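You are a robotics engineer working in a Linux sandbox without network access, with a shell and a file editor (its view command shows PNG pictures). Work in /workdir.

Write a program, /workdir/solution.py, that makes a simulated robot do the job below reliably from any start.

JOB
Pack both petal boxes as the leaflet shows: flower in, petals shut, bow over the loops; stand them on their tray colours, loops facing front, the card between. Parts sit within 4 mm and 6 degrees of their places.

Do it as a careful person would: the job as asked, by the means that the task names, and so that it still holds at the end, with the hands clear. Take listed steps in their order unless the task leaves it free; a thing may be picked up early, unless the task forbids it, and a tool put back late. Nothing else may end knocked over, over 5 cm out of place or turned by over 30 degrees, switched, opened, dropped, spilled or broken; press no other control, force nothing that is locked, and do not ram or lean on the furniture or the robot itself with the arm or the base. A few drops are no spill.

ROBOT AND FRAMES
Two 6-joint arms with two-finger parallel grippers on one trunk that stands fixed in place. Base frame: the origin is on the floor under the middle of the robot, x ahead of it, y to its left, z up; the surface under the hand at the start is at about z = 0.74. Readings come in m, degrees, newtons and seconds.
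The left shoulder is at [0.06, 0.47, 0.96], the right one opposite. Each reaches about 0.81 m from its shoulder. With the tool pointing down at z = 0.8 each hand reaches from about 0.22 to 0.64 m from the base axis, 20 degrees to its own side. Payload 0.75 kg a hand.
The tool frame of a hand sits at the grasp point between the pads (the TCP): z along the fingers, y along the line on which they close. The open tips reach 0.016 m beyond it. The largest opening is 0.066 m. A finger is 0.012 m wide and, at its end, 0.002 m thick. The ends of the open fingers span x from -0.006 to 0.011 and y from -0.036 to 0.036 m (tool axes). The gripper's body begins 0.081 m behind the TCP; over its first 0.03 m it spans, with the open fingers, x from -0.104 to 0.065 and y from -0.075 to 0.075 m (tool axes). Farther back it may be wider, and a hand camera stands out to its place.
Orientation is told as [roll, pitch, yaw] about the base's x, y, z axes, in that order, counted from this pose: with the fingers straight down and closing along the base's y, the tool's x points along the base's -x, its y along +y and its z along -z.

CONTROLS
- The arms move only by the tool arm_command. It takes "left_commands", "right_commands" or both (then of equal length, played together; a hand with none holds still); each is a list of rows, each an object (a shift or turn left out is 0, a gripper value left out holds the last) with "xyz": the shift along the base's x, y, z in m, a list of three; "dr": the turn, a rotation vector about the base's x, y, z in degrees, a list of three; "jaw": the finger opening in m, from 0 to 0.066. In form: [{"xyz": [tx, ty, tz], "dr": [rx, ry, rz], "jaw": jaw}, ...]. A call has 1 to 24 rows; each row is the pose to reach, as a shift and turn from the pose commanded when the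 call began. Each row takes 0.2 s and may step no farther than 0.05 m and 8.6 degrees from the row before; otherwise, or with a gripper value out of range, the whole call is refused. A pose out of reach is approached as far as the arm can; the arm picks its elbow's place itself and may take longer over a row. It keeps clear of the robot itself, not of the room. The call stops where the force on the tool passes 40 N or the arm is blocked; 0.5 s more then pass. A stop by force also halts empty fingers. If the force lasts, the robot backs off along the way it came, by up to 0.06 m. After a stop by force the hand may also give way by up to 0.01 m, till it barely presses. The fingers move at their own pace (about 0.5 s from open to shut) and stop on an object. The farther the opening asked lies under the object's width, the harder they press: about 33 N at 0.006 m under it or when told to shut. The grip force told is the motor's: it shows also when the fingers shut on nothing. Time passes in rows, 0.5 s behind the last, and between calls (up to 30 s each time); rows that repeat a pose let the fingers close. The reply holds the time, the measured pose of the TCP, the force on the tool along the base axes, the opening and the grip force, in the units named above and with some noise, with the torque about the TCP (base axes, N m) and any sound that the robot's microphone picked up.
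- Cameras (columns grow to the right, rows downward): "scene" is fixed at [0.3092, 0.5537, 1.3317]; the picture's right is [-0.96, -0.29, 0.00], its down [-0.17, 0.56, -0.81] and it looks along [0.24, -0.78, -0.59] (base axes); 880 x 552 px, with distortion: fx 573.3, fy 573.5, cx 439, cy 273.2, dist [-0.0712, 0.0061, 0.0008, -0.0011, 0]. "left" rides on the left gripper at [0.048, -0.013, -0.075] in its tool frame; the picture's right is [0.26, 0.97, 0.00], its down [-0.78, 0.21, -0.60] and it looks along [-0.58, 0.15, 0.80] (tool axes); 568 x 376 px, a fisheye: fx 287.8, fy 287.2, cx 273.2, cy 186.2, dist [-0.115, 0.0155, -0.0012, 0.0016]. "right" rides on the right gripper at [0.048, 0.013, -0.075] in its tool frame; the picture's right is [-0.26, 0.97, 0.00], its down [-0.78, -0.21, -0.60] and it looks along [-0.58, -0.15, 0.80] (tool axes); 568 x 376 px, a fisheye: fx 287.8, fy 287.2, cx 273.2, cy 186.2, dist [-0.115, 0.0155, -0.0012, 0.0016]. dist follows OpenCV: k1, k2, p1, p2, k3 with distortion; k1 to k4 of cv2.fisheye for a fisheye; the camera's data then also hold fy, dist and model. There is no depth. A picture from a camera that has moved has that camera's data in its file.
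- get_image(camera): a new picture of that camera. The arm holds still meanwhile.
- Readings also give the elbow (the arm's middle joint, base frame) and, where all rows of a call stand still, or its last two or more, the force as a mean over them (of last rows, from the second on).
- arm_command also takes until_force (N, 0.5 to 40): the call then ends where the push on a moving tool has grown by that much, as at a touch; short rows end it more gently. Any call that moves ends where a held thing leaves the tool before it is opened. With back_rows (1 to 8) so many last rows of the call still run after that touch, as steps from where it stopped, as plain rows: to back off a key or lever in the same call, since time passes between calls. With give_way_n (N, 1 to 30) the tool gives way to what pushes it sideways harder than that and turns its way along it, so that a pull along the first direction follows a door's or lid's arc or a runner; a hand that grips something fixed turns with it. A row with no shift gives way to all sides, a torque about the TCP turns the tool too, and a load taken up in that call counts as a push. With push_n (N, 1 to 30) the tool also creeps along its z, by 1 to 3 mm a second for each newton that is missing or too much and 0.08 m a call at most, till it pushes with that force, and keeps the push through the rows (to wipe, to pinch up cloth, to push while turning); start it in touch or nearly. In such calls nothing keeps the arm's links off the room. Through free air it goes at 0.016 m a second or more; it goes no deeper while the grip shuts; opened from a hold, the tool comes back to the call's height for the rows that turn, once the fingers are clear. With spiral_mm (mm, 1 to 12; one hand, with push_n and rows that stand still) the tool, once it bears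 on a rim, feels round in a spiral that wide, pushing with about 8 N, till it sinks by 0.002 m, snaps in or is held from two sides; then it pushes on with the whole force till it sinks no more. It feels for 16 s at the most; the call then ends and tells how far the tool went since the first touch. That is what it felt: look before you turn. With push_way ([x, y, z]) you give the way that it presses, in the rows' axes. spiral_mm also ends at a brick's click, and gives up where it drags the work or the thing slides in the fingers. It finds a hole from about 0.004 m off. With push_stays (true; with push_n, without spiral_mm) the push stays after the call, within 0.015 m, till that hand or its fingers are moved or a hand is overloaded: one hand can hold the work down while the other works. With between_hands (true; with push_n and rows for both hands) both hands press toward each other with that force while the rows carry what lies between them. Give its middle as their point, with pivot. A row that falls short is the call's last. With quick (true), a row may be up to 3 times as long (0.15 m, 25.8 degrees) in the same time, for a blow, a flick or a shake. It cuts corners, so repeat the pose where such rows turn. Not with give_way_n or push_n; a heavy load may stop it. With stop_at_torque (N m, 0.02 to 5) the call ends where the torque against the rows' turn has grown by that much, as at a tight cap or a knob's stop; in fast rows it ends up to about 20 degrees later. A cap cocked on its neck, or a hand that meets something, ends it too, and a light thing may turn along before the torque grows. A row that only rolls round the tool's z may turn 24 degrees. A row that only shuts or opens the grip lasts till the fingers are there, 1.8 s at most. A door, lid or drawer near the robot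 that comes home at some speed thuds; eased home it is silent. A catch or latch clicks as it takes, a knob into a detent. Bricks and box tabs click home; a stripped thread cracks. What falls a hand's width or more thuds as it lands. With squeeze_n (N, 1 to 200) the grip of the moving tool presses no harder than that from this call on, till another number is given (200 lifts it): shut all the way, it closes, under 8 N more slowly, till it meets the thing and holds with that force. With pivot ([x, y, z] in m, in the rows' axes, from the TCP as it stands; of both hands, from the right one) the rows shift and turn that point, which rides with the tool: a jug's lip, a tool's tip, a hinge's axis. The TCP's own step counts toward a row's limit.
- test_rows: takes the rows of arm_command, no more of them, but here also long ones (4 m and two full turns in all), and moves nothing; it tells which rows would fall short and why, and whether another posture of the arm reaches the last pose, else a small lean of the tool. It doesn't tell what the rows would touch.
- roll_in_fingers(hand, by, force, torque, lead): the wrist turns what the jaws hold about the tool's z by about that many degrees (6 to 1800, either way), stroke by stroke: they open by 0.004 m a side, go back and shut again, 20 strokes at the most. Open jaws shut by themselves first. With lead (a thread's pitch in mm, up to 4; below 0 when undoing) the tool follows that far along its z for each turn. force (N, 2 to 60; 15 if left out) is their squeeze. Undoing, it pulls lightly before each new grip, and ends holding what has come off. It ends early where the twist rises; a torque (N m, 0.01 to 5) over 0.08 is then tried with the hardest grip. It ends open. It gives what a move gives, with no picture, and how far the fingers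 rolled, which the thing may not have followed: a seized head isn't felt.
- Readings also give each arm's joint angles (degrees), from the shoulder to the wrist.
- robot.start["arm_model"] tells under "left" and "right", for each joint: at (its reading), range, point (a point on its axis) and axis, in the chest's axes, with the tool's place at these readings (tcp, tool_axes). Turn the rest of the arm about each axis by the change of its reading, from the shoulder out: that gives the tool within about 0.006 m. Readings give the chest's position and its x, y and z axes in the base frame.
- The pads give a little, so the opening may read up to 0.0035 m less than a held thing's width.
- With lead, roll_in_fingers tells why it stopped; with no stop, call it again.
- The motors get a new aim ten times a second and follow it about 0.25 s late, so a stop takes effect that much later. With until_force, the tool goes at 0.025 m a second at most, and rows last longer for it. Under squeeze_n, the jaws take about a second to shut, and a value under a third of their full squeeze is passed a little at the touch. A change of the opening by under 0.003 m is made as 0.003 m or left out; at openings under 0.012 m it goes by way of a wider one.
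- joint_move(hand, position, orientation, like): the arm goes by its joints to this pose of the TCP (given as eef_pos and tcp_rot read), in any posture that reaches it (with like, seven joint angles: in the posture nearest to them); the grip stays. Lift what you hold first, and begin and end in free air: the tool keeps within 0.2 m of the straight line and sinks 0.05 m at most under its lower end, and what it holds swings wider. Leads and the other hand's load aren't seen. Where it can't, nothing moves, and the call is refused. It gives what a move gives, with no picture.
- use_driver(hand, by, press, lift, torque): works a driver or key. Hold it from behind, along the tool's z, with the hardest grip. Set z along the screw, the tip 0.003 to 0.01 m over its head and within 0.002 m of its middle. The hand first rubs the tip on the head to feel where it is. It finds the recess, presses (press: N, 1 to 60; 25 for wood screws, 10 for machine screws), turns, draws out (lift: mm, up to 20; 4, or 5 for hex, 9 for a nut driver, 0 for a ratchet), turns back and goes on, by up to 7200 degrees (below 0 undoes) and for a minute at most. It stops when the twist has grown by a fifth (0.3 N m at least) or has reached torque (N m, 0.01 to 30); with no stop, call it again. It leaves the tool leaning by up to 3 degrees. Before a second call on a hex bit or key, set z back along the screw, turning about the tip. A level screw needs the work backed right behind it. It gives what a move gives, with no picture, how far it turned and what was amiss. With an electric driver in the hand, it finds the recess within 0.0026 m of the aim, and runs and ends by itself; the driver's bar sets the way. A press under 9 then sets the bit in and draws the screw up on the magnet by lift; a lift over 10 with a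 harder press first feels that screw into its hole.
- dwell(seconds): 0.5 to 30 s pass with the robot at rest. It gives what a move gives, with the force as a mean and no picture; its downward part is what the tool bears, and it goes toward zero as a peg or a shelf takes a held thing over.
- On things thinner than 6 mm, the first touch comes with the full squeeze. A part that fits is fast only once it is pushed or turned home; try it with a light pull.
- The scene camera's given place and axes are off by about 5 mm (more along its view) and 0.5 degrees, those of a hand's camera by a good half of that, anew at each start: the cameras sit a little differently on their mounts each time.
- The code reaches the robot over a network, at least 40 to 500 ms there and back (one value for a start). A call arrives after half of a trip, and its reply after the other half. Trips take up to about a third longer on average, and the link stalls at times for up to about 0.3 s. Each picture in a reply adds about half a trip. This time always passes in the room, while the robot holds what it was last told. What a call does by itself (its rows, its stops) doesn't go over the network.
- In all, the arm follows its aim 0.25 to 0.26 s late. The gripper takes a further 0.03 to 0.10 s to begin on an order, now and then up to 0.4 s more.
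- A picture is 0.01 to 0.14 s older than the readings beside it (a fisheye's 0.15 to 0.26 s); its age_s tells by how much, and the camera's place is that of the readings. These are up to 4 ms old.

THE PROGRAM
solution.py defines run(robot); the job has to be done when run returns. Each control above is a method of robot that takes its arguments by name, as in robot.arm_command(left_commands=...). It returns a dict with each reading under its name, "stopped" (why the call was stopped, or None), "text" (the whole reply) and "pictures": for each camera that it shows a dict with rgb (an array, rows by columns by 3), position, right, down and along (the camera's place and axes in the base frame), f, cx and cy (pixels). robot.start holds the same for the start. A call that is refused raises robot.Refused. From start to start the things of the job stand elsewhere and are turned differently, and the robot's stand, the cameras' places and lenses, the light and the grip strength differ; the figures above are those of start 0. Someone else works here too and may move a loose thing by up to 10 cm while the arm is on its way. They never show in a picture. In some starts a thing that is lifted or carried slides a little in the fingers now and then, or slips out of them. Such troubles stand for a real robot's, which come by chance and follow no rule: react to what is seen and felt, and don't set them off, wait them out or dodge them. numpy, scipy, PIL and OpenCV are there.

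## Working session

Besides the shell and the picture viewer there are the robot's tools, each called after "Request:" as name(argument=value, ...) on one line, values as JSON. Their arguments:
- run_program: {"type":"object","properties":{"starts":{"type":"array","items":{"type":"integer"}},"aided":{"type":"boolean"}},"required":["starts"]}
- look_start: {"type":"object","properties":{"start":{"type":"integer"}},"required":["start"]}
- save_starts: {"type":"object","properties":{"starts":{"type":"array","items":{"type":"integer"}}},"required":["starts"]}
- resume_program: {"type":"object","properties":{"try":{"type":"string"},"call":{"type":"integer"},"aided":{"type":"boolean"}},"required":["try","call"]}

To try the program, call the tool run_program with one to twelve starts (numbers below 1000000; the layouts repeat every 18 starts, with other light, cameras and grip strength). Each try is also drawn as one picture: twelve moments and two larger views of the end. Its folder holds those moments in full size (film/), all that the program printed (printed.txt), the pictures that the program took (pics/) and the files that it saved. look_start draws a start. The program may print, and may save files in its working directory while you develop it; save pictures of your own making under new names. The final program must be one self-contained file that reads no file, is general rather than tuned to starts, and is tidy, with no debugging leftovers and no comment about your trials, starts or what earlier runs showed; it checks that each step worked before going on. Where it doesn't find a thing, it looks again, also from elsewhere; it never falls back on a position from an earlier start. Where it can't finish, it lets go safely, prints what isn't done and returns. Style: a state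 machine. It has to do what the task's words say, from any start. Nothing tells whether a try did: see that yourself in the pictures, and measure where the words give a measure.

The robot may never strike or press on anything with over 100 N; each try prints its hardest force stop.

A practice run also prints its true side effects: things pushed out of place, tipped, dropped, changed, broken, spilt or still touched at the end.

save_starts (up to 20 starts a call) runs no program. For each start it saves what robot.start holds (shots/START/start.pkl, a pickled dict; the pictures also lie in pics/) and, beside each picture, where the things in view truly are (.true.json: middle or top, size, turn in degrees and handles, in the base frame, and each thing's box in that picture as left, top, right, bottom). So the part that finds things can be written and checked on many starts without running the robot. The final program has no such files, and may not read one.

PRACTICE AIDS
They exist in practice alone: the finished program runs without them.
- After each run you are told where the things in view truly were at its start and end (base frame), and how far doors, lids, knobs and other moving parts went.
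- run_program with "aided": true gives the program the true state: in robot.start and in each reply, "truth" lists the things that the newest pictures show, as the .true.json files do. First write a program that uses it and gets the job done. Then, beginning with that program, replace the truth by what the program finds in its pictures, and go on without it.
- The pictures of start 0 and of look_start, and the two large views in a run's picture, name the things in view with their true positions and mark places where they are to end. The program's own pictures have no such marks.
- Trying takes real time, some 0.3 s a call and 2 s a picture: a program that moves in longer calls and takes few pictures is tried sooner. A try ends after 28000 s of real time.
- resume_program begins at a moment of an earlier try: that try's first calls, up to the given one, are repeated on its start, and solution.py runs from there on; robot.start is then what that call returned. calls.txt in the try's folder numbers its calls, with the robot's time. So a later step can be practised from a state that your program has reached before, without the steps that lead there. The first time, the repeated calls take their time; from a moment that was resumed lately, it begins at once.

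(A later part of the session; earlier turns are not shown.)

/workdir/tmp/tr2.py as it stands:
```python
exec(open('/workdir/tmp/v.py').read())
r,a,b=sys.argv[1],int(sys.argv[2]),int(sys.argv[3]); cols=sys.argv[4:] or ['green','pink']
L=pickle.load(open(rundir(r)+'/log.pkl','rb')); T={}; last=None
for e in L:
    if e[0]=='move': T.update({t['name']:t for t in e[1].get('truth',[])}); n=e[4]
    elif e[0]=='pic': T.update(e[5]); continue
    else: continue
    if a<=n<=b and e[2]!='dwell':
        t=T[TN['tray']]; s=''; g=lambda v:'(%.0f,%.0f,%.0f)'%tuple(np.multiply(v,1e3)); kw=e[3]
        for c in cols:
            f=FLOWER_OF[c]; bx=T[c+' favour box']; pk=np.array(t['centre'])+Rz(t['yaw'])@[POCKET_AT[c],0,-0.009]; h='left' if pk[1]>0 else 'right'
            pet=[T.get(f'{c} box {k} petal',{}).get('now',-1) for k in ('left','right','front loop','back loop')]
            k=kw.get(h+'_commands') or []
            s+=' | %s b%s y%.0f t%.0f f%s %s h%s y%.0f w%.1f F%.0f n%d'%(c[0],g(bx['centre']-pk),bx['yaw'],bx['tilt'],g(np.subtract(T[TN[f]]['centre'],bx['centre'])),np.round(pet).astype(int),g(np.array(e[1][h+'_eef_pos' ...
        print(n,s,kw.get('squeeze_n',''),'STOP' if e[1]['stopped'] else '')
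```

```bash
cd /workdir; sed -n 300,378p src/d_job.py; cat src/e_run.py
```

```text
    def twist_of(self, colour):
        """How far a box is from square with its pocket."""
        return wrap(self.world[colour + " box"][3] - self.world["tray"][3], 90)

    def tool_over(self, colour, twist=None):
        """Tool axes that close on a box's side petals and leave room for the other hand."""
        yaw = self.world[colour + " box"][3] + (0 if twist is None else twist - self.twist_of(colour))
        wish = 0 if self.faces_front(colour) else 90 * self.side_of(colour)
        return pointing(wish + wrap(yaw - wish, 180), 0)

    def see_box(self, hand, colour):
        """Look at a box from above; its bow hides much of it, but then tells where it stands."""
        name, bow = colour + " box", self.bows.get(colour)
        self.world.loosen(name, [0.001, 0.001, 0.0003, 1.5, 0, 0, 4, 4, 4, 4])
        if bow:
            self.expect(bow, self.seat_of_bow(colour), np.maximum([0.003, 0.003, 0.0005, 2, 3, 3], self.world.spread(name)[:6]))
        view = self.eyes.view(hand)
        if not self.eyes.sight(view, bow or name):
            raise Trouble(f"the {name} does not show on the tray")
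        if bow:
            yaw = self.world[name][3] + wrap(self.world[bow][3] - self.world[name][3], 180)
            floor = np.r_[self.world[bow][:2], TABLE + POCKET_FLOOR]
            if self.world[bow][2] - BOW_SEAT > floor[2] + 0.005:
                return self.expect(name, (self.world[bow][:3] - UP * BOW_SEAT, Rz(yaw)), [0.002] * 3 + [2] * 4)
            self.expect(name, (floor, Rz(yaw)), [0.001, 0.001, 0.0003, 1.5, 0.2, 0.2, 4])
            self.eyes.choose(view, name, [[*floor, yaw, 0, 0, 0, a, 0, b] for a, b in ((5, 5), (14, 14), (25, 4), (4, 25))],
                             [0.0015, 0.0015, 0.0003, 1.5, 0.2, 0.2, 0.5, 6, 0.5, 6], (12, 8, 5, 3, 3))
            self.wedged &= self.world[name][[7, 9]].sum() < 22

    def reseat(self, colour):
        """Take a box that has dropped on to its pocket's rim by its bow, turn it square and press it in."""
        name, bow, hand = colour + " box", self.bows[colour], self.hand_of(colour)
        (top, axes), square, R = frame(self.world[bow]), Rz(-self.twist_of(colour)), self.tool_over(colour)
        floor, yaw = self.pocket(colour, POCKET_FLOOR), self.world[name][3] - self.twist_of(colour)
        self.wedged = False
        self.close_on(bow, Transfer(0, hand, at_tip(top + UP * 0.004, R), None))
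        over, seated = (self.pose_for((np.r_[floor[:2], z], square @ axes)) for z in (top[2], floor[2] + BOW_SEAT + 0.001))
        self.go(hand, over, over, step=0.003, free=False)
        self.go(hand, seated, seated, step=0.002, free=False)
        self.let_go([0.002, 0.002, 0.002, 3, 3, 3])
        self.expect(name, (floor, Rz(yaw)), [0.003, 0.003, 0.005, 4, 1, 1, 6], [0, 15, 0, 15])

    def over_box(self, colour, alone=True):
        """Bring its hand over a box and look at it from there."""
        name, hand = colour + " box", self.hand_of(colour)
        for _ in range(4):
            place = self.world[name][:3]
            self.travel(hand, at_tip(place + UP * ABOVE, self.tool_over(colour)), alone=alone)
            self.see_box(hand, colour)
            if colour in self.bows and self.world[name][2] > TABLE + POCKET_FLOOR + 0.005:
                self.reseat(colour)
            elif np.linalg.norm(self.world[name][:3] - place) < 0.008:
                return hand
        raise Trouble(f"the {name} does not stay in place")

    def press_flower(self, colour, start, end):
        """Press lightly on a flower, with shut fingers, so that it goes from one place to another; then rise and look."""
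        hand, R = self.hand_of(colour), self.tool_over(colour) @ Ry(3)
        top = UP * (FLOWERS[FLOWER_OF[colour]][0][..., 2].max() + 0.001)
        self.arms.jaw(hand, 0)
        self.go(hand, at_tip(start + top + UP * 0.02, R), step=0.012)
        self.go(hand, at_tip(start + top + UP * 0.007, R), step=0.003)
        self.go(hand, at_tip(start + top - UP * 0.001, R), *[at_tip(end + top, R)] * 2, step=0.002, free=False)
        self.go(hand, raised(self.arms[hand].pose, 0.008), step=0.002, free=False)
        above = at_tip(end + UP * ABOVE, R)
        self.go(hand, above, (*above, OPEN), step=0.012)
        return self.eyes.view(hand)

    def sink(self, colour):
        """Press the box, by its flower, down into the middle of its pocket, whose rim raises the petals."""
        name = colour + " box"
        self.over_box(colour)
        for level in (0.011, 0.0098, 0.0086, 0.0074):
            box = self.world[name]
            flat = box[6:].mean() > 60
            start = np.r_[self.world[FLOWER_OF[colour] if flat else name][:2], box[2]]
            end = np.r_[start[:2] + np.clip((self.pocket(colour) - start)[:2], -0.003, 0.003), TABLE + level]
            view = self.press_flower(colour, start, end)
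            guesses = [[*end[:2], TABLE + z, box[3], 0, 0, *[angle] * 4]


# ---------------------------------------------------------------- the state machine

class State(Enum):
    WAKE = "cameras calibrated"
    SURVEY = "parts found"
    CLEAR = "room made for the tray"
    FETCH_TRAY = "tray within reach of both hands"
    SET_OUT = "{} box set out"
    FLOWER = "flower in the {} box"
    SINK = "{} box's petals raised"
    SHUT = "petals shut"
    BOW = "bow over the {} box's loops"
    STAND = "boxes on their colours, loops facing front"
    CARD = "card between the boxes"
    UPRIGHT = "card upright"
    TIGHTEN = "petals shut at the end"
    CHECK = "last check"
    RECOVER = "hands emptied after a trouble"
    FINISH = "hands clear"
    END = ""


Task = namedtuple("Task", "state colour", defaults=[None])
PLAN = [Task(State.WAKE), Task(State.SURVEY), Task(State.CLEAR), Task(State.FETCH_TRAY),
        *[Task(state, colour) for colour in POCKET_AT for state in (State.SET_OUT, State.FLOWER, State.SINK)],
        Task(State.SHUT), *[Task(State.BOW, colour) for colour in POCKET_AT],
        Task(State.STAND), Task(State.CARD), Task(State.UPRIGHT), Task(State.TIGHTEN), Task(State.CHECK)]
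TRIES = 5       # how often one task may fail before the job is given up


class Job:
    """Goes from task to task of the plan; a trouble leads by way of RECOVER back to the first that is not done."""

    def __init__(self, robot):
        self.packer = packer = Packer(robot)
        self.amiss = (Trouble, robot.Refused)
        self.task, self.done, self.failures = PLAN[0], set(), Counter()
        self.actions = {
            State.WAKE: packer.wake, State.SURVEY: packer.survey, State.CLEAR: packer.clear,
            State.FETCH_TRAY: packer.fetch_tray, State.SET_OUT: packer.set_out, State.FLOWER: packer.flower,
            State.SINK: packer.sink, State.SHUT: packer.shut, State.BOW: packer.bow, State.STAND: packer.stand,
            State.CARD: packer.card, State.UPRIGHT: packer.upright, State.TIGHTEN: packer.tighten,
            State.CHECK: self.check, State.RECOVER: self.recover, State.FINISH: packer.let_all_go}

    def check(self):
        """Touching the card eases the petals, so they are then tightened and checked once more."""
        if self.packer.upright():
            self.done.discard(Task(State.TIGHTEN))
            raise Trouble("the card had leant over")

    def recover(self):
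        """Things may have moved, and a bow only goes over loops that are still together."""
        if self.left_to_do()[0].state is State.BOW:
            self.done.discard(Task(State.SHUT))
        self.done -= {Task(State.SURVEY), Task(State.CLEAR), Task(State.FETCH_TRAY)}
        self.packer.let_all_go()

    def left_to_do(self):
        return [task for task in PLAN if task not in self.done]

    def step(self):
        task = self.task
        try:
            self.actions[task.state](*filter(None, [task.colour]))
        except self.amiss as trouble:
            print(f"{task.state.name}: {trouble}")
            self.failures[task] += 1
            if self.failures[task] < TRIES:
                self.task = task if task.state is State.FINISH else Task(State.RECOVER)
            else:
                self.task = Task(State.END if task.state is State.FINISH else State.FINISH)
        else:
            self.done.add(task)
            self.task = Task(State.END) if task.state is State.FINISH else (self.left_to_do() or [Task(State.FINISH)])[0]


def run(robot):
    job = Job(robot)
    while job.task.state is not State.END:
        job.step()
    undone = [task.state.value.format(task.colour) for task in job.left_to_do()]
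    print("Not done: " + "; ".join(undone) if undone else "Both boxes are packed and on the tray, the card between them.")
```

```bash
cd /workdir; head -60 runs/061_start141/notes.txt | cut -c1-220; cat dev/x.py; cat dev/all.py; cat mk.sh
```

```text
  c331 r first bow: fit 97 sight 99 sur 1 [333.4 -90.5 804.   85.3  -2.1  -1.8] true [331 -88 810] yaw -96.0 tilt 1.0 
  c331 r pink box: fit 75 sight 55 sur 0 [333.8 -90.3 746.   85.1  -0.    0.   -0.    7.9  -0.    4.6] true [332 -89 746] yaw -96.0 tilt 0.0 [-0.0, 5.3, -0.0, 7.0]
  c331 r pink box: fit 73 sight 57 sur 3 [333.7 -90.5 746.   85.1  -0.   -0.    0.    8.2   0.    5.2] true [332 -89 746] yaw -96.0 tilt 0.0 [-0.0, 5.3, -0.0, 7.0]
  c331 r pink box: fit 52 sight 78 sur 0 [333.8 -90.3 746.   85.2  -0.    0.   -0.   25.   -0.    4.1] true [332 -89 746] yaw -96.0 tilt 0.0 [-0.0, 5.3, -0.0, 7.0]
  c331 r pink box: fit 16 sight 59 sur 0 [333.5 -90.6 746.   85.1  -0.   -0.    0.    6.8   0.   25. ] true [332 -89 746] yaw -96.0 tilt 0.0 [-0.0, 5.3, -0.0, 7.0]
  c334 l second bow: fit 82 sight 99 sur 0 [337.8  89.5 804.  -88.5   0.5  -0.6] true [338  91 810] yaw -89.0 tilt 0.0 
  c334 l green box: fit 82 sight 50 sur 1 [338.2  89.2 746.  -88.5   0.   -0.    0.    4.7  -0.    8.3] true [339  91 746] yaw 91.0 tilt 0.0 [-0.0, 7.3, -0.0, 4.5]
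  c334 l green box: fit 83 sight 50 sur 3 [338.1  89.2 746.  -88.5   0.    0.    0.    6.1   0.    8.2] true [339  91 746] yaw 91.0 tilt 0.0 [-0.0, 7.3, -0.0, 4.5]
  c334 l green box: fit 15 sight 54 sur 0 [337.6  89.5 746.  -88.4  -0.   -0.    0.   25.    0.    6.2] true [339  91 746] yaw 91.0 tilt 0.0 [-0.0, 7.3, -0.0, 4.5]
  c334 l green box: fit 51 sight 71 sur 0 [338.3  89.2 746.  -88.6   0.   -0.   -0.    4.   -0.   25. ] true [339  91 746] yaw 91.0 tilt 0.0 [-0.0, 7.3, -0.0, 4.5]
  G c342 t551 g [4.4 7.5] true [-0.0, 4.5, -0.0, 7.3] yaw 91.0 -87.9 tray [0.335, 0.001] -92.0 hand [338.4  92.6 784.8] card 0 fl [-1.  0.]
  G c344 t552 p [6.9 5.3] true [-0.0, 7.0, -0.0, 5.3] yaw -96.0 84.1 tray [0.335, 0.001] -92.0 hand [332.5 -93.8 784.1] card 0 fl [-1.  0.]
dropped t 564 tray [0.335, 0.001] -92.0 ('g', 52.0, [-0.0, 9.0, -0.0, 10.6]) ('p', -96.0, [-0.0, -0.0, -0.0, -0.0])
!! STAND: injected drop
== call 352 t 564 real 57 STAND  -> RECOVER
== call 362 t 581 real 81 RECOVER  -> SURVEY
== call 363 t 581 real 83 SURVEY  -> CLEAR
== call 363 t 581 real 83 CLEAR  -> FETCH_TRAY
== call 363 t 581 real 83 FETCH_TRAY  -> STAND
  c366 l second bow: fit 91 sight 92 sur 2 [ 336.4   89.   815.3 -126.7    1.6   -1.3] true [336  89 822] yaw -128.0 tilt 4.0 
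  c377 l second bow: fit 70 sight 90 sur 2 [336.9  92.1 804.8 -94.4  -1.2  -0.4] true [337  96 815] yaw -94.0 tilt 18.0 
  c377 l green box: fit 23 sight 41 sur 0 [336.9  92.2 746.  -94.4  -0.    0.    0.    5.1   0.    5. ] true [336  80 753] yaw 86.0 tilt 14.0 [-0.0, 8.6, -0.0, 23.5]
  c377 l green box: fit 33 sight 56 sur 3 [337.7  92.5 746.  -94.1  -0.    0.    0.   22.2   0.   14.3] true [336  80 753] yaw 86.0 tilt 14.0 [-0.0, 8.6, -0.0, 23.5]
  c377 l green box: fit 34 sight 57 sur 0 [337.2  92.  746.  -94.3  -0.    0.    0.   24.3   0.    1. ] true [336  80 753] yaw 86.0 tilt 14.0 [-0.0, 8.6, -0.0, 23.5]
  c377 l green box: fit 13 sight 64 sur 0 [337.2  92.1 746.  -94.4  -0.    0.    0.    4.    0.   25. ] true [336  80 753] yaw 86.0 tilt 14.0 [-0.0, 8.6, -0.0, 23.5]
  c380 r first bow: fit 97 sight 95 sur 1 [333.4 -90.3 804.   85.5  -2.6  -1.9] true [331 -88 810] yaw -95.0 tilt 4.0 
  c380 r pink box: fit 78 sight 50 sur 0 [333.5 -90.2 746.   85.3   0.    0.    0.    7.   -0.    7. ] true [331 -89 746] yaw -95.0 tilt 0.0 [-0.0, 7.6, -0.0, 5.8]
  c380 r pink box: fit 51 sight 67 sur 1 [333.3 -90.3 746.   85.3   0.   -0.    0.   14.    0.    8.3] true [331 -89 746] yaw -95.0 tilt 0.0 [-0.0, 7.6, -0.0, 5.8]
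  c380 r pink box: fit 49 sight 74 sur 0 [333.7 -90.3 746.   85.2   0.   -0.    0.   25.    0.    5.4] true [331 -89 746] yaw -95.0 tilt 0.0 [-0.0, 7.6, -0.0, 5.8]
  c380 r pink box: fit 17 sight 60 sur 0 [333.4 -90.2 746.   85.6  -0.    0.    0.    6.3  -0.   25. ] true [331 -89 746] yaw -95.0 tilt 0.0 [-0.0, 7.6, -0.0, 5.8]
  call 381 stopped stopped in row 11 (left hand): the force on the tool changed by as much as was asked; the commanded pose now lies on the row's line, as far along as the tool got {'stopped in row 11 (left hand)': "the 
!! STAND: a move was stopped: stopped in row 11 (left hand): the force on the tool changed by as much as was asked; the commanded pose now lies on the row's line, as far along as the tool got
== call 381 t 612 real 127 STAND  -> RECOVER
== call 389 t 628 real 146 RECOVER  -> SURVEY
== call 390 t 628 real 147 SURVEY  -> CLEAR
== call 390 t 628 real 147 CLEAR  -> FETCH_TRAY
== call 390 t 628 real 147 FETCH_TRAY  -> STAND
  c393 l second bow: fit 72 sight 87 sur 1 [336.9  93.4 804.  -93.8  -1.5   0.3] true [338  96 815] yaw -92.0 tilt 18.0 
  c393 l green box: fit 32 sight 39 sur 0 [336.9  93.  746.  -93.7   0.   -0.    0.    4.7  -0.    5.1] true [336  79 753] yaw 88.0 tilt 14.0 [-0.0, 0.9, -0.0, 29.1]
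  c393 l green box: fit 26 sight 49 sur 2 [337.4  93.1 746.  -93.3   0.    0.    0.   14.   -0.    8.2] true [336  79 753] yaw 88.0 tilt 14.0 [-0.0, 0.9, -0.0, 29.1]
  c393 l green box: fit 37 sight 51 sur 1 [337.   93.  746.  -93.7   0.    0.    0.   28.3  -0.    5.6] true [336  79 753] yaw 88.0 tilt 14.0 [-0.0, 0.9, -0.0, 29.1]
  c393 l green box: fit 10 sight 67 sur 0 [337.   93.  746.  -93.8   0.    0.    0.    4.   -0.   25. ] true [336  79 753] yaw 88.0 tilt 14.0 [-0.0, 0.9, -0.0, 29.1]
  c396 r first bow: fit 95 sight 94 sur 1 [333.4 -90.2 804.   85.9  -2.1  -1.7] true [331 -88 810] yaw -95.0 tilt 4.0 
  c396 r pink box: fit 80 sight 53 sur 0 [333.6 -90.1 746.   85.4   0.    0.    0.    7.7  -0.    6.8] true [331 -89 746] yaw -95.0 tilt 0.0 [-0.0, 7.8, -0.0, 6.1]
  c396 r pink box: fit 77 sight 52 sur 3 [333.5 -90.2 746.   85.2  -0.    0.    0.    7.4  -0.    7.8] true [331 -89 746] yaw -95.0 tilt 0.0 [-0.0, 7.8, -0.0, 6.1]
  c396 r pink box: fit 47 sight 79 sur 0 [333.7 -90.2 746.   85.4   0.    0.    0.   25.   -0.    6. ] true [331 -89 746] yaw -95.0 tilt 0.0 [-0.0, 7.8, -0.0, 6.1]
  c396 r pink box: fit 20 sight 59 sur 0 [333.3 -90.3 746.   85.9  -0.    0.    0.    6.3   0.   25. ] true [331 -89 746] yaw -95.0 tilt 0.0 [-0.0, 7.8, -0.0, 6.1]
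!! STAND: the left hand's grip on its box is 38 mm wide
== call 403 t 652 real 189 STAND  -> RECOVER
  call 405 stopped None {'heard': 'thud'}
== call 410 t 669 real 214 RECOVER  -> SURVEY
== call 411 t 669 real 216 SURVEY  -> CLEAR
== call 411 t 669 real 216 CLEAR  -> FETCH_TRAY
== call 411 t 669 real 216 FETCH_TRAY  -> STAND
  c414 r first bow: fit 94 sight 87 sur 1 [334.1 -90.  804.   86.2  -1.9  -0.6] true [333 -87 810] yaw -95.0 tilt 4.0 
  c414 r pink box: fit 55 sight 51 sur 2 [334.5 -90.1 746.   85.8   0.    0.    0.    5.5  -0.   12. ] true [333 -88 746] yaw -95.0 tilt 0.0 [-0.0, 13.8, -0.0, 9.6]
  c414 r pink box: fit 65 sight 53 sur 1 [334.1 -90.3 746.   85.6   0.   -0.    0.   10.4   0.   13.9] true [333 -88 746] yaw -95.0 tilt 0.0 [-0.0, 13.8, -0.0, 9.6]
  c414 r pink box: fit 34 sight 75 sur 2 [334.7 -90.1 746.   85.8   0.    0.    0.   25.   -0.   11.4] true [333 -88 746] yaw -95.0 tilt 0.0 [-0.0, 13.8, -0.0, 9.6]
  c414 r pink box: fit 64 sight 52 sur 3 [333.3 -90.  746.   85.5  -0.   -0.    0.    6.1   0.   18.3] true [333 -88 746] yaw -95.0 tilt 0.0 [-0.0, 13.8, -0.0, 9.6]
  c417 l second bow: fit 60 sight 85 sur 3 [340.   93.  804.  -90.   -0.7  -0.3] true [343  94 816] yaw -88.0 tilt 18.0 


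# ---- development harness
import pickle,traceback,time,sys
np.set_printoptions(precision=2,suppress=True,linewidth=200)
LOG=[]; TRUTH={}; MISS=[]
TN={'green box':'green favour box','pink box':'pink favour box','tray':'wooden favour tray','rose':'yellow wax rose','peony':'purple wax peony','card':'greeting card'}
def _truth(r):
    bows=[t for t in r.get('truth',[]) or [] if t['name']=='ribbon bow']
    for t in r.get('truth',[]) or []:
        if t['name']!='ribbon bow': TRUTH[t['name']]=t
    if len(bows)==2: TRUTH['bow0'],TRUTH['bow1']=bows
    elif bows:
        t=bows[0]; ks=[k for k in TRUTH if k.startswith('bow')]; d=[np.linalg.norm(np.array(TRUTH[k]['centre'])-t['centre']) for k in ks]
        TRUTH[ks[int(np.argmin(d))] if len(ks)==2 or (d and min(d)<0.01) else 'bow%d'%len(ks)]=t
class Spy:
    def __init__(s,robot):
        s.r=robot; s.start=robot.start; s.Refused=robot.Refused; s.last=robot.start; s.n=0; _truth(robot.start); s.p=None
        LOG.append(('start',{k:v for k,v in robot.start.items() if k!='text'}))
    def __getattr__(s,name):
        f=getattr(s.r,name)
        def call(**kw):
            r=f(**kw); s.n+=1; _truth(r)
            if name=='get_image':
                pic=dict(r['pictures'][kw['camera']]); pic['rgb']=cv2.imencode('.jpg',pic['rgb'],[1,97,cv2.IMWRITE_JPEG_SAMPLING_FACTOR,cv2.IMWRITE_JPEG_SAMPLING_FACTOR_444])[1]
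                w=s.p.world; LOG.append(('pic',kw['camera'],'c%d %s'%(s.n,sys._getframe(2).f_code.co_name),pic,{k:v for k,v in s.last.items() if k not in('pictures','text','truth')},dict(TRUTH),(dict(w.at),w.x.copy(),w.P.copy(),dict(s.p.eyes.sightings),set(s.p.eyes.loose),s.p.holding and tuple(s.p.holding[:2])+(tuple(s.p.holding[2]),s.p.holding[3]))))
            elif 'left_eef_pos' in r:
                s.last=r; LOG.append(('move',{k:v for k,v in r.items() if k not in('pictures','text')},name,kw,s.n))
                extra={k:v for k,v in r.items() if k not in s.start and 'allow a turn' not in k and 'mean force' not in k and k not in('truth','stopped')}
                if extra or r['stopped']: note('  call',s.n,'stopped',r['stopped'],extra)
            return r
        return call
def note(*a): print(*a,file=open('notes.txt','a'))
def tru(n,near=None):
    ts=[t for k,t in TRUTH.items() if k==TN.get(n) or n.endswith('bow') and k.startswith('bow')]
    return None if not ts else ts[0] if near is None else min(ts,key=lambda t:np.linalg.norm(near[:2]-t['centre'][:2]))
def petals(col):
    x=TRUTH[col+' favour box']; out=[None]*4
    for n in ('left','right','front loop','back loop'):
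        t=TRUTH.get(f'{col} box {n} petal')
        if t: out[int(round((heading(np.subtract(t['pivot'],x['centre']))-x['yaw'])/90))%4]=t['now']
    return out
def tinfo(n,v):
    t=tru(n,v)
    if t is None: return ''
    return 'true %s yaw %.1f tilt %.1f %s'%(np.round(np.multiply(t['centre'],1e3)).astype(int),t['yaw'],t.get('tilt',0),petals(n.split()[0]) if 'box' in n else '')
def watch(p):
    spy=p.robot; spy.p=p; acc=p.eyes.accept; fit=p.world.fit
    def fit2(view,name,start,reaches):
        f=fit(view,name,start,reaches); v=f.x[p.world.at[name]]
        if sys._getframe(2).f_code.co_name!='take_in' and sys._getframe(3).f_code.co_name!='take_in':
            note(f'  c{spy.n} {view.camera[0]} {name}: fit {f.fitting*100:.0f} sight {f.in_sight*100:.0f} sur {f.surprise:.0f}',np.round(np.r_[v[:3]*1e3,v[3:]],1),tinfo(name,v))
        return f
    p.world.fit=fit2
    play=p.arms.play
    def play2(plans,free=True,**o):
        r=play(plans,free,**o)
        for h,pl in plans.items(): MISS.append((spy.n,h,free,len(pl),tip_of(p.arms[h].pose)-tip_of(forward(h,pl[-1][0])),p.arms[h].q+p.arms[h].offset-pl[-1][0]))
        return r
    p.arms.play=play2
JOB=[None]
def dump(p,tag):
    d={k:v for k,v in p.__dict__.items() if k not in('robot','arms','eyes','world','last_view','holding')}
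    j=JOB[0]; enc=lambda t:(t.state.name,t.colour)
    pickle.dump((d,p.world.at,p.world.x,p.world.P,p.eyes.sightings,p.eyes.loose,p.eyes.wood,{h:(a.command,a.learnt) for h,a in p.arms.arm.items()},dict(TRUTH),p.robot.n,(enc(j.task),[enc(t) for t in j.done]),p.eyes.fallen),open('s%d.pkl'%p.robot.n,'wb'))
    note('== call',p.robot.n,'t %.0f'%p.robot.last['time_s'],'real %.0f'%(time.time()-T0),tag)
def undump(p,fn):
    D=pickle.load(open(fn,'rb'))
    d,p.world.at,p.world.x,p.world.P,p.eyes.sightings,p.eyes.loose,p.eyes.wood,A,T,p.robot.n=D[:10]; p.__dict__.update(d); p.holding=None
    TRUTH.update(T); p.eyes.uncalibrated=set(); p.eyes.fallen=D[11] if len(D)>11 else set()
    for h in A: p.arms[h].command,p.arms[h].learnt=A[h]; p.arms[h].offset=p.world.offset(h)
    if len(D)>10: dec=lambda t:Task(State[t[0]],t[1]); JOB[0].task=dec(D[10][0]); JOB[0].done=set(map(dec,D[10][1]))
T0=time.time(); _print=print
def print(*a,**k):
    _print(*a,**k)
    if 'file' not in k: note('!!',*a)
def verdict():
    try:
        t=TRUTH['wooden favour tray']; R=Rz(t['yaw']); rel=lambda x,o:np.round((np.subtract(x['centre'],o)@R)[:2]*1e3).astype(int).tolist()
        out=['tray %s %d'%(t['centre'][:2],t['yaw'])]
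        for c,f in FLOWER_OF.items():
            b=TRUTH[c+' favour box']; fl=TRUTH[TN[f]]; bw=tru('bow',np.array(b['centre']))
            out.append('%s %s z%d yaw %d tilt %d %s fl %s z%d t%d bow %s z%d y%d t%d'%(c[0],rel(b,t['centre']+R@[POCKET_AT[c],0,0]),b['centre'][2]*1e3-740,wrap(b['yaw']-t['yaw']-90,180),b['tilt'],petals(c),rel(fl,b['centre']),round((fl['centre'][2]-b['centre'][2])*1e3),fl['tilt'],rel(bw,b['centre']),round((bw['centre'][2]-b['centre'][2])*1e3),wrap(bw['yaw']-b['yaw'],180),bw['tilt']))
        k=TRUTH['greeting card']; out.append('card %s z%d y%d t%d'%(rel(k,t['centre']),round(k['centre'][2]*1e3-740),wrap(k['yaw']-t['yaw'],180),k['tilt']))
        return ' | '.join(out)
    except Exception as e: return repr(e)
def drive(p,until=None,most=5):
    j=JOB[0]
    while j.task.state is not State.END and j.task!=until and sum(j.failures.values())<most:
        t=j.task; j.step(); dump(p,'%s %s -> %s'%(t.state.name,t.colour or '',j.task.state.name))
    p.eyes.view('scene'); note('END',verdict())
def run(robot):
    JOB[0]=Job(Spy(robot)); p=JOB[0].packer; watch(p)
    try: main(p)
    except Exception: note(traceback.format_exc()); _print(traceback.format_exc()[-400:])
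    finally: pickle.dump(LOG,open('log.pkl','wb')); pickle.dump(MISS,open('miss.pkl','wb'))
def peek(p,tag,cam='scene'):
    if cam: p.eyes.view(cam)
    t=TRUTH['wooden favour tray']
    note(tag,'t %.0f'%p.robot.last['time_s'],'tray',t['centre'][:2],t['yaw'],*[(c[0],TRUTH[c+' favour box']['yaw'],petals(c)) for c in ('green','pink')])
def petals_as(col,yaw):
    x=TRUTH[col+' favour box']; out=[None]*4
    for n in ('left','right','front loop','back loop'):
        t=TRUTH.get(f'{col} box {n} petal')
        if t: out[int(round((heading(np.subtract(t['pivot'],x['centre']))-yaw)/90))%4]=t['now']
    return out
_sp=Packer.side_petals
def _sp2(p,colour):
    r=_sp(p,colour); v=p.world[colour+' box']; h=p.hand_of(colour)
    if TRUTH:
        t=TRUTH['wooden favour tray']; b=TRUTH[colour+' favour box']
        note('  G c%d t%.0f'%(p.robot.n,p.robot.last['time_s']),colour[0],r if r is None else np.round(r,1),'true',petals_as(colour,v[3]),'yaw',b['yaw'],'%.1f'%v[3],'tray',t['centre'][:2],t['yaw'],'hand',np.round(p.arms[h].pose[0]*1e3,1),'card',TRUTH.get('greeting card',{}).get('tilt'),'fl',np.round(np.subtract(TRUTH[TN[FLOWER_OF[colour]]]['centre'],b['centre'])[:2]*1e3))
    else: note('  G c%d'%p.robot.n,colour[0],r if r is None else np.round(r,1))
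    return r
Packer.side_petals=_sp2
def main(p): drive(p)
#!/bin/bash
# ./mk.sh dev/eN.py -> experiment ; ./mk.sh -> final
cd /workdir
if [ -n "$1" ]; then cat src/*.py dev/x.py "$@" > solution.py; else cat src/*.py > solution.py; fi
python3 -c "import ast;ast.parse(open('solution.py').read())"
```

```bash
cd /workdir; python3 tmp/tr2.py 61:141 345 378 green | cut -c1-230; cat src/c_moves.py
```

```text
345  | g b(1,0,6) y91 t0 f(-1,0,16) [7 4 0 0] h(-2,-2,41) y90 w66.1 F2 n2  
346  | g b(1,0,6) y91 t0 f(-1,0,16) [7 4 0 0] h(-2,-2,40) y90 w66.1 F1 n2  
347  | g b(1,0,6) y91 t0 f(-1,0,16) [7 4 0 0] h(-2,-2,40) y90 w66.1 F-1 n2  
348  | g b(-0,0,7) y91 t0 f(0,0,15) [0 0 0 0] h(-2,-2,40) y90 w54.0 F-1 n1 3 
349  | g b(-0,0,7) y91 t0 f(0,0,15) [0 0 0 0] h(-2,-2,41) y90 w54.0 F-1 n1 8 
350  | g b(-1,-1,28) y53 t0 f(1,1,-6) [0 0 0 0] h(-1,-3,62) y52 w54.0 F0 n11  
351  | g b(-1,-1,18) y53 t0 f(1,1,4) [13 13  0  0] h(-1,-3,62) y52 w65.7 F2 n1 200 
352  | g b(-1,-1,18) y52 t0 f(1,1,4) [ 9 11  0  0] h(1,-3,62) y40 w65.7 F2 n2  
353  | g b(-1,-1,18) y52 t0 f(1,1,4) [ 9 11  0  0] h(1,-3,62) y39 w65.7 F1 n1  
354  | g b(-1,-1,18) y52 t0 f(1,1,4) [32 31  0  0] h(1,-2,91) y40 w65.7 F-3 n3  
355  | g b(-1,-1,18) y52 t0 f(1,1,4) [51 51  0  0] h(2,-4,151) y40 w65.7 F-3 n4 200 
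356  | g b(-1,-1,18) y52 t0 f(1,1,4) [53 53  0  0] h(2,-4,151) y40 w65.7 F-4 n2  
357  | g b(-1,-1,18) y52 t0 f(1,1,4) [53 53  0  0] h(2,-4,152) y40 w65.7 F-5 n1 200 
358  | g b(-1,-1,18) y52 t0 f(1,1,4) [53 53  0  0] h(3,-4,152) y40 w65.7 F-3 n0  
359  | g b(-1,-1,18) y52 t0 f(1,1,4) [53 53  0  0] h(3,-4,153) y40 w65.7 F-3 n0  
360  | g b(-1,-1,18) y52 t0 f(1,1,4) [53 53  0  0] h(3,-4,153) y40 w65.7 F-3 n0 200 
361  | g b(-1,-1,18) y52 t0 f(1,1,4) [53 53  0  0] h(-63,361,212) y-2 w65.7 F1 n16  
362  | g b(-1,-1,18) y52 t0 f(1,1,4) [53 53  0  0] h(-64,361,212) y-2 w65.7 F1 n0  
364  | g b(-1,-1,18) y52 t0 f(0,0,16) [53 53  0  0] h(0,-4,130) y39 w65.7 F2 n16  
367  | g b(-1,-1,18) y52 t0 f(0,0,16) [53 53  0  0] h(-1,-3,119) y51 w60.0 F2 n4 8 
368  | g b(-1,-1,18) y52 t0 f(0,0,16) [53 53  0  0] h(-1,-3,94) y51 w60.0 F2 n4  
369  | g b(-2,-1,18) y52 t0 f(0,1,16) [53 54  0  0] h(-2,-0,90) y51 w40.3 F0 n1 8 
370  | g b(-2,-8,16) y84 t5 f(0,1,15) [50 52  0  0] h(-4,-1,90) y86 w40.3 F-2 n6  
371  | g b(-2,-11,14) y86 t11 f(0,3,15) [15 27  0  0] h(-3,1,83) y86 w40.3 F8 n7  
372  | g b(-2,-11,13) y86 t14 f(0,3,15) [ 9 24  0  0] h(-3,0,80) y86 w58.1 F3 n1  
373  | g b(-2,-11,13) y86 t14 f(0,3,15) [ 9 24  0  0] h(-3,0,110) y86 w58.1 F-6 n4  
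374  | g b(-2,-11,13) y86 t14 f(0,3,15) [ 9 24  0  0] h(-2,-0,150) y87 w66.1 F-4 n2 200 
375  | g b(-2,-11,13) y86 t14 f(0,3,15) [ 9 24  0  0] h(-2,-2,126) y86 w66.1 F3 n2  
378  | g b(-2,-11,13) y86 t14 f(0,3,15) [ 9 24  0  0] h(-3,-2,124) y86 w66.1 F2 n0  


# ---------------------------------------------------------------- where a hand can be

ORIGIN = np.zeros(3), np.eye(3)


def at_tip(tip, R):
    """The tool pose that has the fingers' ends at this point."""
    return np.asarray(tip, float) - R @ TIP, R


def tip_of(pose):
    return pose[0] + pose[1] @ TIP


def drawn_back(pose, by):
    return pose[0] - pose[1][:, 2] * by, pose[1]


def raised(pose, by):
    return pose[0] + UP * by, pose[1]


def no_lower(pose, height):
    return raised(pose, max(0.0, height - tip_of(pose)[2]))


def carried(pose, start, end):
    """Where a pose goes that rides on a frame which moves from start to end."""
    spin = end[1] @ start[1].T
    return end[0] + spin @ (pose[0] - start[0]), spin @ pose[1]


HAND_CORNERS = np.array([[x, y * side, z] for x, y, z in ((0.03, 0.075, -0.065), (-0.03, 0.075, -0.065), (0.03, 0.075, -0.11),
                                                          (-0.03, 0.075, -0.11), (0.068, 0.03, -0.07), (0.068, 0.03, -0.11),
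                                                          (-0.112, 0.021, -0.1)) for side in (-1, 1)])
STAND_FRONT, STAND_TOP = 0.179, 0.864       # the robot's own stand, with a margin


def strain(hand, pose):
    """How awkward a pose is for an arm; infinite where the arm cannot take it."""
    found = postures(hand, *pose)
    wrist, corners = pose[0] - HAND * pose[1][:, 2], pose[0] + HAND_CORNERS @ pose[1].T
    if (not found or not within_limits(found[0]) or abs(found[0][5]) > 162 or found[0][4] < 15 or wrist[0] < 0.19
            or np.any((corners[:, 0] < STAND_FRONT) & (corners[:, 2] < STAND_TOP))):
        return np.inf
    stretch = np.linalg.norm(wrist - shoulder(hand))
    return (max(0, stretch - 0.52) / 0.04) ** 2 + (max(0, 0.25 - wrist[0]) / 0.05) ** 2 + (found[0][5] / 160) ** 4


def gap(pose, jaw, points):
    """About how far the hand stays from the points."""
    x, y, z = ((points - pose[0]) @ pose[1]).T
    y, back = np.abs(y) - jaw / 2, TIP[2] - z
    fingers = np.max([-0.0013 - 0.33 * back - x, x - 0.0088 - 0.21 * back, -y, y - 0.002 - 0.39 * back, -back], 0)
    body = np.max([np.abs(x) - 0.027, y - 0.045, 0.071 - back], 0)
    cameras = np.max([x - 0.068, -0.113 - x, y + jaw / 2 - 0.03, np.where(x > 0, 0.085, 0.11) - back], 0)
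    return min(fingers.min(), body.min(), cameras.min())


def crowding(pose, jaw, points):
    room = gap(pose, jaw, points)
    return np.inf if room < 0.002 else (max(0, 0.012 - room) / 0.004) ** 2


def from_line(points, a, b):
    """The level distances of points from the line between a and b."""
    way = (b - a)[:2]
    t = np.clip((points[:, :2] - a[:2]) @ way / (way @ way + 1e-9), 0, 1)
    return np.linalg.norm(points[:, :2] - a[:2] - t[:, None] * way, axis=1)


# ---------------------------------------------------------------- how things are gripped

Grip = namedtuple("Grip", "jaw squeeze widths release radius hang")
GRIPS = {"box": Grip(0.02, 10, (-1, 0.006), 0.02, 0.1, 0.035),
         "shut box": Grip(OPEN, 8, (0.049, 0.058), OPEN, 0.04, 0),
         "flower": Grip(0.056, 6, (0.028, 0.041), 0.047, 0.02, 0),
         "bow": Grip(0.06, 8, (0.02, 0.056), 0.058, 0.03, 0),
         "card": Grip(0.024, 10, (-1, 0.005), 0.016, 0.036, 0.002),
         "tray": Grip(0.042, 10, (0.046, 0.067), 0.042, 0.14, 0)}
# How far a thing's values may be off in the hand: the fingers centre and square it, but it may slide between them.
IN_HAND = {"flower": [0.004, 0.0015, 0.004, 0.1, 0.1, 0.1], "bow": [0.004, 0.0007, 0.004, 2, 1.5, 4],
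           "box": [0.003, 0.001, 0.003, 2, 1.5, 3, 2, 2, 2, 2], "card": [0.005, 0.0003, 0.001, 0.5, 0.5, 4, 0.0001]}
Transfer = namedtuple("Transfer", "cost hand pick goal")
Held = namedtuple("Held", "hand name grip inside")      # inside: the thing's frame in the tool's


def leaning(point, low, axes, leans):
    """Grips about a point, leaning round the line on which the fingers close, with the tips down to low."""
    for R in (axes, axes @ Rz(180)):
        for lean in leans:
            tool = R @ Ry(lean)
            depth = (point[2] - low - 0.005 * abs(np.sin(np.radians(lean)))) / -tool[2, 2]
            yield (lean / 22) ** 2, at_tip(point + tool[:, 2] * depth, tool)


def grips(name, values):
    """The poses in which a thing can be taken, each with a cost."""
    kind, (p, R) = kind_of(name), frame(values)
    if kind == "box":
        for k in (1, 3):
            origin, axes = petal_frame(k, values[6 + k])
            tip = p + R @ (origin + axes @ [0.0095, 0, 0.044])
            for roll in (90, -90):
                for lean in (0, 12, -12):
                    yield (lean / 10) ** 2, at_tip(tip, R @ pointing(90 * k + 180, 15, roll) @ Ry(lean))
    elif kind == "flower":
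        waist, low = (0.015, 0.007) if name == "rose" else (0.008, 0.003)
        for toward in range(0, 180, 30):
            yield from leaning(p + UP * waist, p[2] + low, pointing(toward, 0), (0, 15, -15, 30, -30))
    elif kind == "bow":
        for across, extra in ((0, 0), (90, 8)):
            for cost, pose in leaning(p + UP * 0.006, p[2] + 0.003, R @ Rz(across) @ DOWN, (0, 12, -12, 24, -24, 36, -36)):
                yield cost + extra, pose
    elif kind == "card":
        for tilt in (0, 4, -4, 8, -8, 12, -12):
            for cost, pose in leaning(p + UP * 0.044, p[2] + 0.034, R @ turn([tilt, 0, 0]) @ DOWN, (0, 10, -10, 20, -20, 30, -30)):
                yield cost + (tilt / 4) ** 2, pose
    else:
        for x in POCKET_AT.values():
            for diagonal in (45, -45):
                yield from leaning(p + R @ [x, 0, 0.013], p[2] + 0.008, R @ pointing(diagonal, 0), range(-40, 41, 10))


# The leaflet leans away at the back of the table, and other work lies at its left end.
LEAFLET = np.array([[0.63 + 0.55 * z, y, TABLE + z] for z in np.arange(0.02, 0.27, 0.03) for y in np.arange(-0.24, 0.3, 0.03)])
OTHER_WORK = np.array([[x, y, TABLE + z] for x in np.arange(0.22, 0.5, 0.02) for y, z in ((0.47, 0.03), (0.5, 0.06), (0.54, 0.06))])


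class Hands:
    """Moves the hands round what stands on the table, and takes things from place to place."""

    def __init__(self, robot):
        self.arms = Arms(robot)
        self.eyes = Eyes(robot, self.arms)
        self.world = self.eyes.world
        self.holder = None          # the frame of the card's holder
        self.holding = None
        self.taken_from = None      # the held thing's frame when it was taken
        self.slipped = False        # whether the robot has felt it leave the fingers
        self.packed = set()         # things that have become part of a box

    def points(self, name, values=None):
        """Points on a thing."""
        values = self.world[name] if values is None else values
        if name == "tray":
            return placed(TRAY, *frame(values))[1]
        return np.vstack([shape[1] for shape in looks_of(name, values, UP).values()])

    def obstacles(self, *but):
        known = [self.points(name) for name in THINGS if self.eyes.sightings[name] and name not in (*but, *self.packed)]
        return np.vstack(known + [LEAFLET, OTHER_WORK] + ([placed(HOLDER, *self.holder)[1]] if self.holder else []))

    def together(self, paths, step=0.02, **options):
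        """Move hands through their waypoints."""
        stop = self.arms.play({hand: self.arms.plan(hand, path, step) for hand, path in paths.items()}, **options)
        if stop:
            self.slipped |= "left the tool" in stop
            raise Trouble(f"a move was stopped: {stop}")

    def go(self, hand, *waypoints, **options):
        self.together({hand: waypoints}, **options)

    def hover(self, hand, pose):
        """Stop exactly at a pose in free air."""
        self.go(hand, pose, pose)
        self.arms.settle({hand: pose})

    def feel_down(self, hand, pose, depth):
        """Lower a hand from a pose in small steps, until something stops it or it has gone this deep."""
        stalls, height = 0, self.arms[hand].pose[0][2]
        while stalls < 2 and height > pose[0][2] - depth:
            self.go(hand, (np.r_[pose[0][:2], height - 0.0025], pose[1]), free=False)
            before, height = height, self.arms[hand].pose[0][2]
            stalls = stalls + 1 if before - height < 0.001 else 0

    def rest_pose(self, hand):
        return at_tip([0.27, -0.45 * SIDE[hand], TABLE + 0.2], pointing(0, 0))

    def park(self, hand):
        if np.linalg.norm(self.arms[hand].pose[0] - self.rest_pose(hand)[0]) > 0.03:
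            self.travel(hand, self.rest_pose(hand), alone=False)

    def travel(self, hand, goal, jaw=OPEN, alone=True):
        """Take an empty hand to a pose, over whatever stands between."""
        if alone:
            self.park(OTHER[hand])
        start, points = self.arms[hand].pose, self.obstacles()
        far = np.linalg.norm(start[0] - goal[0]) > 0.06 or np.linalg.norm(turn_of(goal[1] @ start[1].T)) > 25
        if not far:
            return self.go(hand, (*goal, jaw))
        self.eyes.new_posture(hand)
        near = (from_line(points, start[0], goal[0]) < 0.11) & (points[:, 2] < TABLE + 0.11) & (points[:, 0] < 0.63)
        height = max(points[near, 2], default=TABLE) + 0.04
        start = self.arms[hand].pose
        out = drawn_back(start, min(0.05, max(0, height - tip_of(start)[2])))
        ends = [postures(hand, *no_lower(pose, height)) for pose in (out, goal)]
        if not all(ends):
            raise Trouble(f"the {hand} arm cannot rise over the things")
        a, b = ends[0][0], ends[1][0]
        fine = [no_lower(forward(hand, a + (b - a) * t), height) for t in np.linspace(0, 1, 41)]
        effort = np.cumsum([max(np.linalg.norm(p[0] - q[0]) / 0.038, np.linalg.norm(turn_of(p[1] @ q[1].T)) / 6.8)
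                            for p, q in zip(fine, fine[1:])])
        shares = np.interp(np.linspace(0, effort[-1], int(effort[-1]) + 2), np.r_[0, effort], np.linspace(0, 1, 41))
        across = [(*no_lower(forward(hand, a + (b - a) * t), height), jaw) for t in shares]
        self.go(hand, out, across[0][:2], *across, across[-1], (*goal, jaw), step=0.042)

    def look(self, hand, *names):
        """Take a picture with a hand's camera; gives those of the things that show."""
        view = self.eyes.view(hand)
        return [name for name in names if self.eyes.sight(view, name)]

    def carrying_height(self, name, points, a, b):
        """How high the fingers' ends have to be to take a thing over the points that lie between a and b."""
        kind = kind_of(name)
        points = points[points[:, 0] < 0.63]
        away = from_line(points, a, b) - 0.05 * (kind == "box")
        under = max(points[away < GRIPS[kind].radius + 0.012, 2], default=TABLE)
        beside = max(points[away < 0.12, 2], default=TABLE)
        return max(under + {"box": 0.04, "card": 0.036}.get(kind, 0.007) + GRIPS[kind].hang + 0.014, beside - 0.045)

    def route(self, hand, name, start, end):
        """Waypoints that carry a thing from one tool pose to above another, or None.

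        The way is level; where the arm is too stretched for that, it first rises only as far as it must.
        """
        points, lift, a, b = self.obstacles(name), GRIPS[kind_of(name)].hang + 0.02, tip_of(start), tip_of(end)
        level = max(self.carrying_height(name, points, a, b), a[2] + lift, b[2] + lift + 0.005)
        first = max(self.carrying_height(name, points, a, a + (b - a) * 0.3), a[2] + lift)
        spin = heading((end[1] @ start[1].T)[:, 0])
        rest = turn_of(end[1] @ (Rz(spin) @ start[1]).T)
        for low in (level, first):
            for way in (spin, spin - 360 * np.sign(spin)):
                count = int(max(np.linalg.norm((b - a)[:2]) / 0.026, abs(way) / 6.5)) + 1
                poses = [at_tip(np.r_[(a + (b - a) * t)[:2], np.interp(t, [0, 0.2], [low, level])], turn(rest * t) @ Rz(way * t) @ start[1])
                         for t in np.linspace(0, 1, count + 1)]
                if all(strain(hand, pose) < np.inf for pose in poses) and self.arms[hand].joint_path(poses, postures(hand, *poses[0])[0]):
                    return poses
        return None

    def plan(self, name, goals, *hosts):
        """The easiest way to take a thing to one of the goals (cost, frame), or None; hosts are to receive it."""
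        values, points = self.world[name], self.obstacles(name, *hosts)
        kind, now = kind_of(name), frame(values)
        jaw, goals = GRIPS[kind].jaw, sorted(goals, key=lambda goal: goal[0])
        picks = []
        for cost, pose in grips(name, values):
            costs = {hand: cost + strain(hand, pose) + 0.2 * strain(hand, drawn_back(pose, 0.08)) for hand in SIDE}
            if min(costs.values()) < np.inf:
                near = crowding(pose, jaw, points)
                picks += [(cost + near, hand, pose) for hand, cost in costs.items()]
        best = Transfer(1e3, None, None, None)
        for cost, hand, pose in sorted(picks, key=lambda pick: pick[0]):
            for extra, goal in goals:
                if cost + extra >= best.cost:
                    break
                place = carried(pose, now, goal)
                total = cost + extra + strain(hand, place) + np.linalg.norm(turn_of(goal[1] @ now[1].T)) / 200
                if total < best.cost:
                    total += crowding(place, GRIPS[kind].release, points)
                if total < best.cost and (kind == "tray" or self.route(hand, name, pose, place)):
                    best = Transfer(total, hand, pose, goal)
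        return best if best.hand else None

    def reach_for(self, name, goals, *hosts):
        """Bring a hand before a thing and look at it there, until it is where the grip was planned for."""
        for _ in range(4):
            transfer = self.plan(name, goals, *hosts)
            if transfer is None:
                raise Trouble(f"no grip takes the {name} where it is to go")
            before = frame(self.world[name])
            self.travel(transfer.hand, drawn_back(transfer.pick, 0.09 if kind_of(name) in ("box", "tray") else 0.07))
            if not self.look(transfer.hand, name):
                self.eyes.lose(name)
                raise Trouble(f"the {name} is not where it was")
            now = frame(self.world[name])
            if np.linalg.norm(now[0] - before[0]) < 0.012 and np.linalg.norm(turn_of(now[1] @ before[1].T)) < 7:
                return transfer._replace(pick=carried(transfer.pick, before, now))
        raise Trouble(f"the {name} does not stay in place")

    def close_on(self, name, transfer):
        hand, grip = transfer.hand, GRIPS[kind_of(name)]
        before = (*drawn_back(transfer.pick, 0.028), grip.jaw)
        self.go(hand, before, before, before, squeeze_n=grip.squeeze)
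        self.go(hand, transfer.pick, step=0.008)
        width = self.arms.jaw(hand, OPEN if name == "tray" else 0, squeeze_n=grip.squeeze)
        if not grip.widths[0] < width < grip.widths[1]:
            self.arms.jaw(hand, grip.jaw)
            raise Trouble(f"the grip on the {name} is {width * 1000:.0f} mm wide")
        self.hold(hand, name, grip)

    def hold(self, hand, name, grip):
        """Note how a thing sits between the fingers."""
        self.taken_from, self.slipped = frame(self.world[name]), False
        self.holding = Held(hand, name, grip, carried(self.taken_from, self.arms[hand].pose, ORIGIN))

    def still_held(self):
        """The fingers' width tells it, but not for thin card."""
        least = self.holding.grip.widths[0]
        return self.arms[self.holding.hand].width > least if least > 0 else not self.slipped

    def feel_held(self):
        if not self.still_held():
            raise Trouble(f"the {self.holding.name} has slipped out of the fingers")

    def held_frame(self):
        return carried(self.holding.inside, ORIGIN, self.arms[self.holding.hand].pose)

    def pose_for(self, goal):
        """The tool pose that puts the held thing into this frame."""
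        return carried(ORIGIN, self.holding.inside, goal)

    def expect(self, name, where, spread, more=None):
        """Believe a thing to be in this frame, give or take the spread of its six values and of its petals."""
        more = self.world[name][6:] if more is None else more
        self.world.put(name, np.r_[values_of(*where), more],
                       np.r_[spread[:6], [spread[6] if kind_of(name) == "box" else 0.0005] * len(more)])

    def check_held(self, *others):
        """Look how the thing sits in the fingers, and at others; gives whether all of them show."""
        hand, name, _, (p, R) = self.holding
        self.feel_held()
        kind, view = kind_of(name), self.eyes.view(hand)
        seen = [self.eyes.sight(view, other) for other in others]
        view.in_hand = True
        values = np.r_[values_of(DOWN @ p, DOWN @ R), [0] if kind == "card" else self.world[name][6:]]
        values[[1, 3, 4]] = 0, 90 * np.round(values[3] / 90), 0
        fit = self.eyes.attempt(view, name, values, np.array(IN_HAND[kind]), (24, 16, 10, 6, 4, 3))
        if fit.fitting < 0.5 or fit.in_sight < 0.2:
            return False
        self.holding = self.holding._replace(inside=carried(frame(fit.x[self.world.at[name]]), self.world.camera(view, fit.x),
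                                                            mounted(hand, self.world[hand + " mount"])))
        return all(seen)

    def touch_down(self, level):
        """Lower the held thing on to a level, which tells how deep it hangs in the fingers, and raise it again."""
        hand = self.holding.hand
        pose = self.arms[hand].pose
        start = raised(pose, level + 0.009 - self.held_frame()[0][2])
        self.go(hand, start)
        self.feel_down(hand, start, 0.016)
        p, R = self.held_frame()
        self.holding = self.holding._replace(inside=carried((np.r_[p[:2], level], R), self.arms[hand].pose, ORIGIN))
        self.go(hand, raised(self.arms[hand].pose, 0.006), pose, free=False)

    def carry(self, goal):
        """Lift the held thing and bring it over its goal."""
        hand, name = self.holding[:2]
        route = self.route(hand, name, self.arms[hand].pose, self.pose_for(goal))
        if route is None:
            raise Trouble(f"the {name} cannot be carried to its goal")
        self.eyes.loose.discard(name)
        self.go(hand, route[0], step=0.012)
        self.feel_held()
        self.eyes.new_posture(hand)
        self.go(hand, *route, step=0.035)
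        self.feel_held()

    def let_go(self, spread):
        """Open the fingers, draw the hand back and expect the thing where it was let go."""
        hand, name, grip, _ = self.holding
        kind, where = kind_of(name), self.held_frame()
        self.arms.jaw(hand, grip.release)
        self.holding = None
        pose = self.arms[hand].pose
        self.go(hand, drawn_back(pose, 0.03), step=0.01)
        self.go(hand, (*drawn_back(pose, 0.09 if kind in ("box", "tray") else 0.07), OPEN), squeeze_n=200)
        self.expect(name, where, spread)
```

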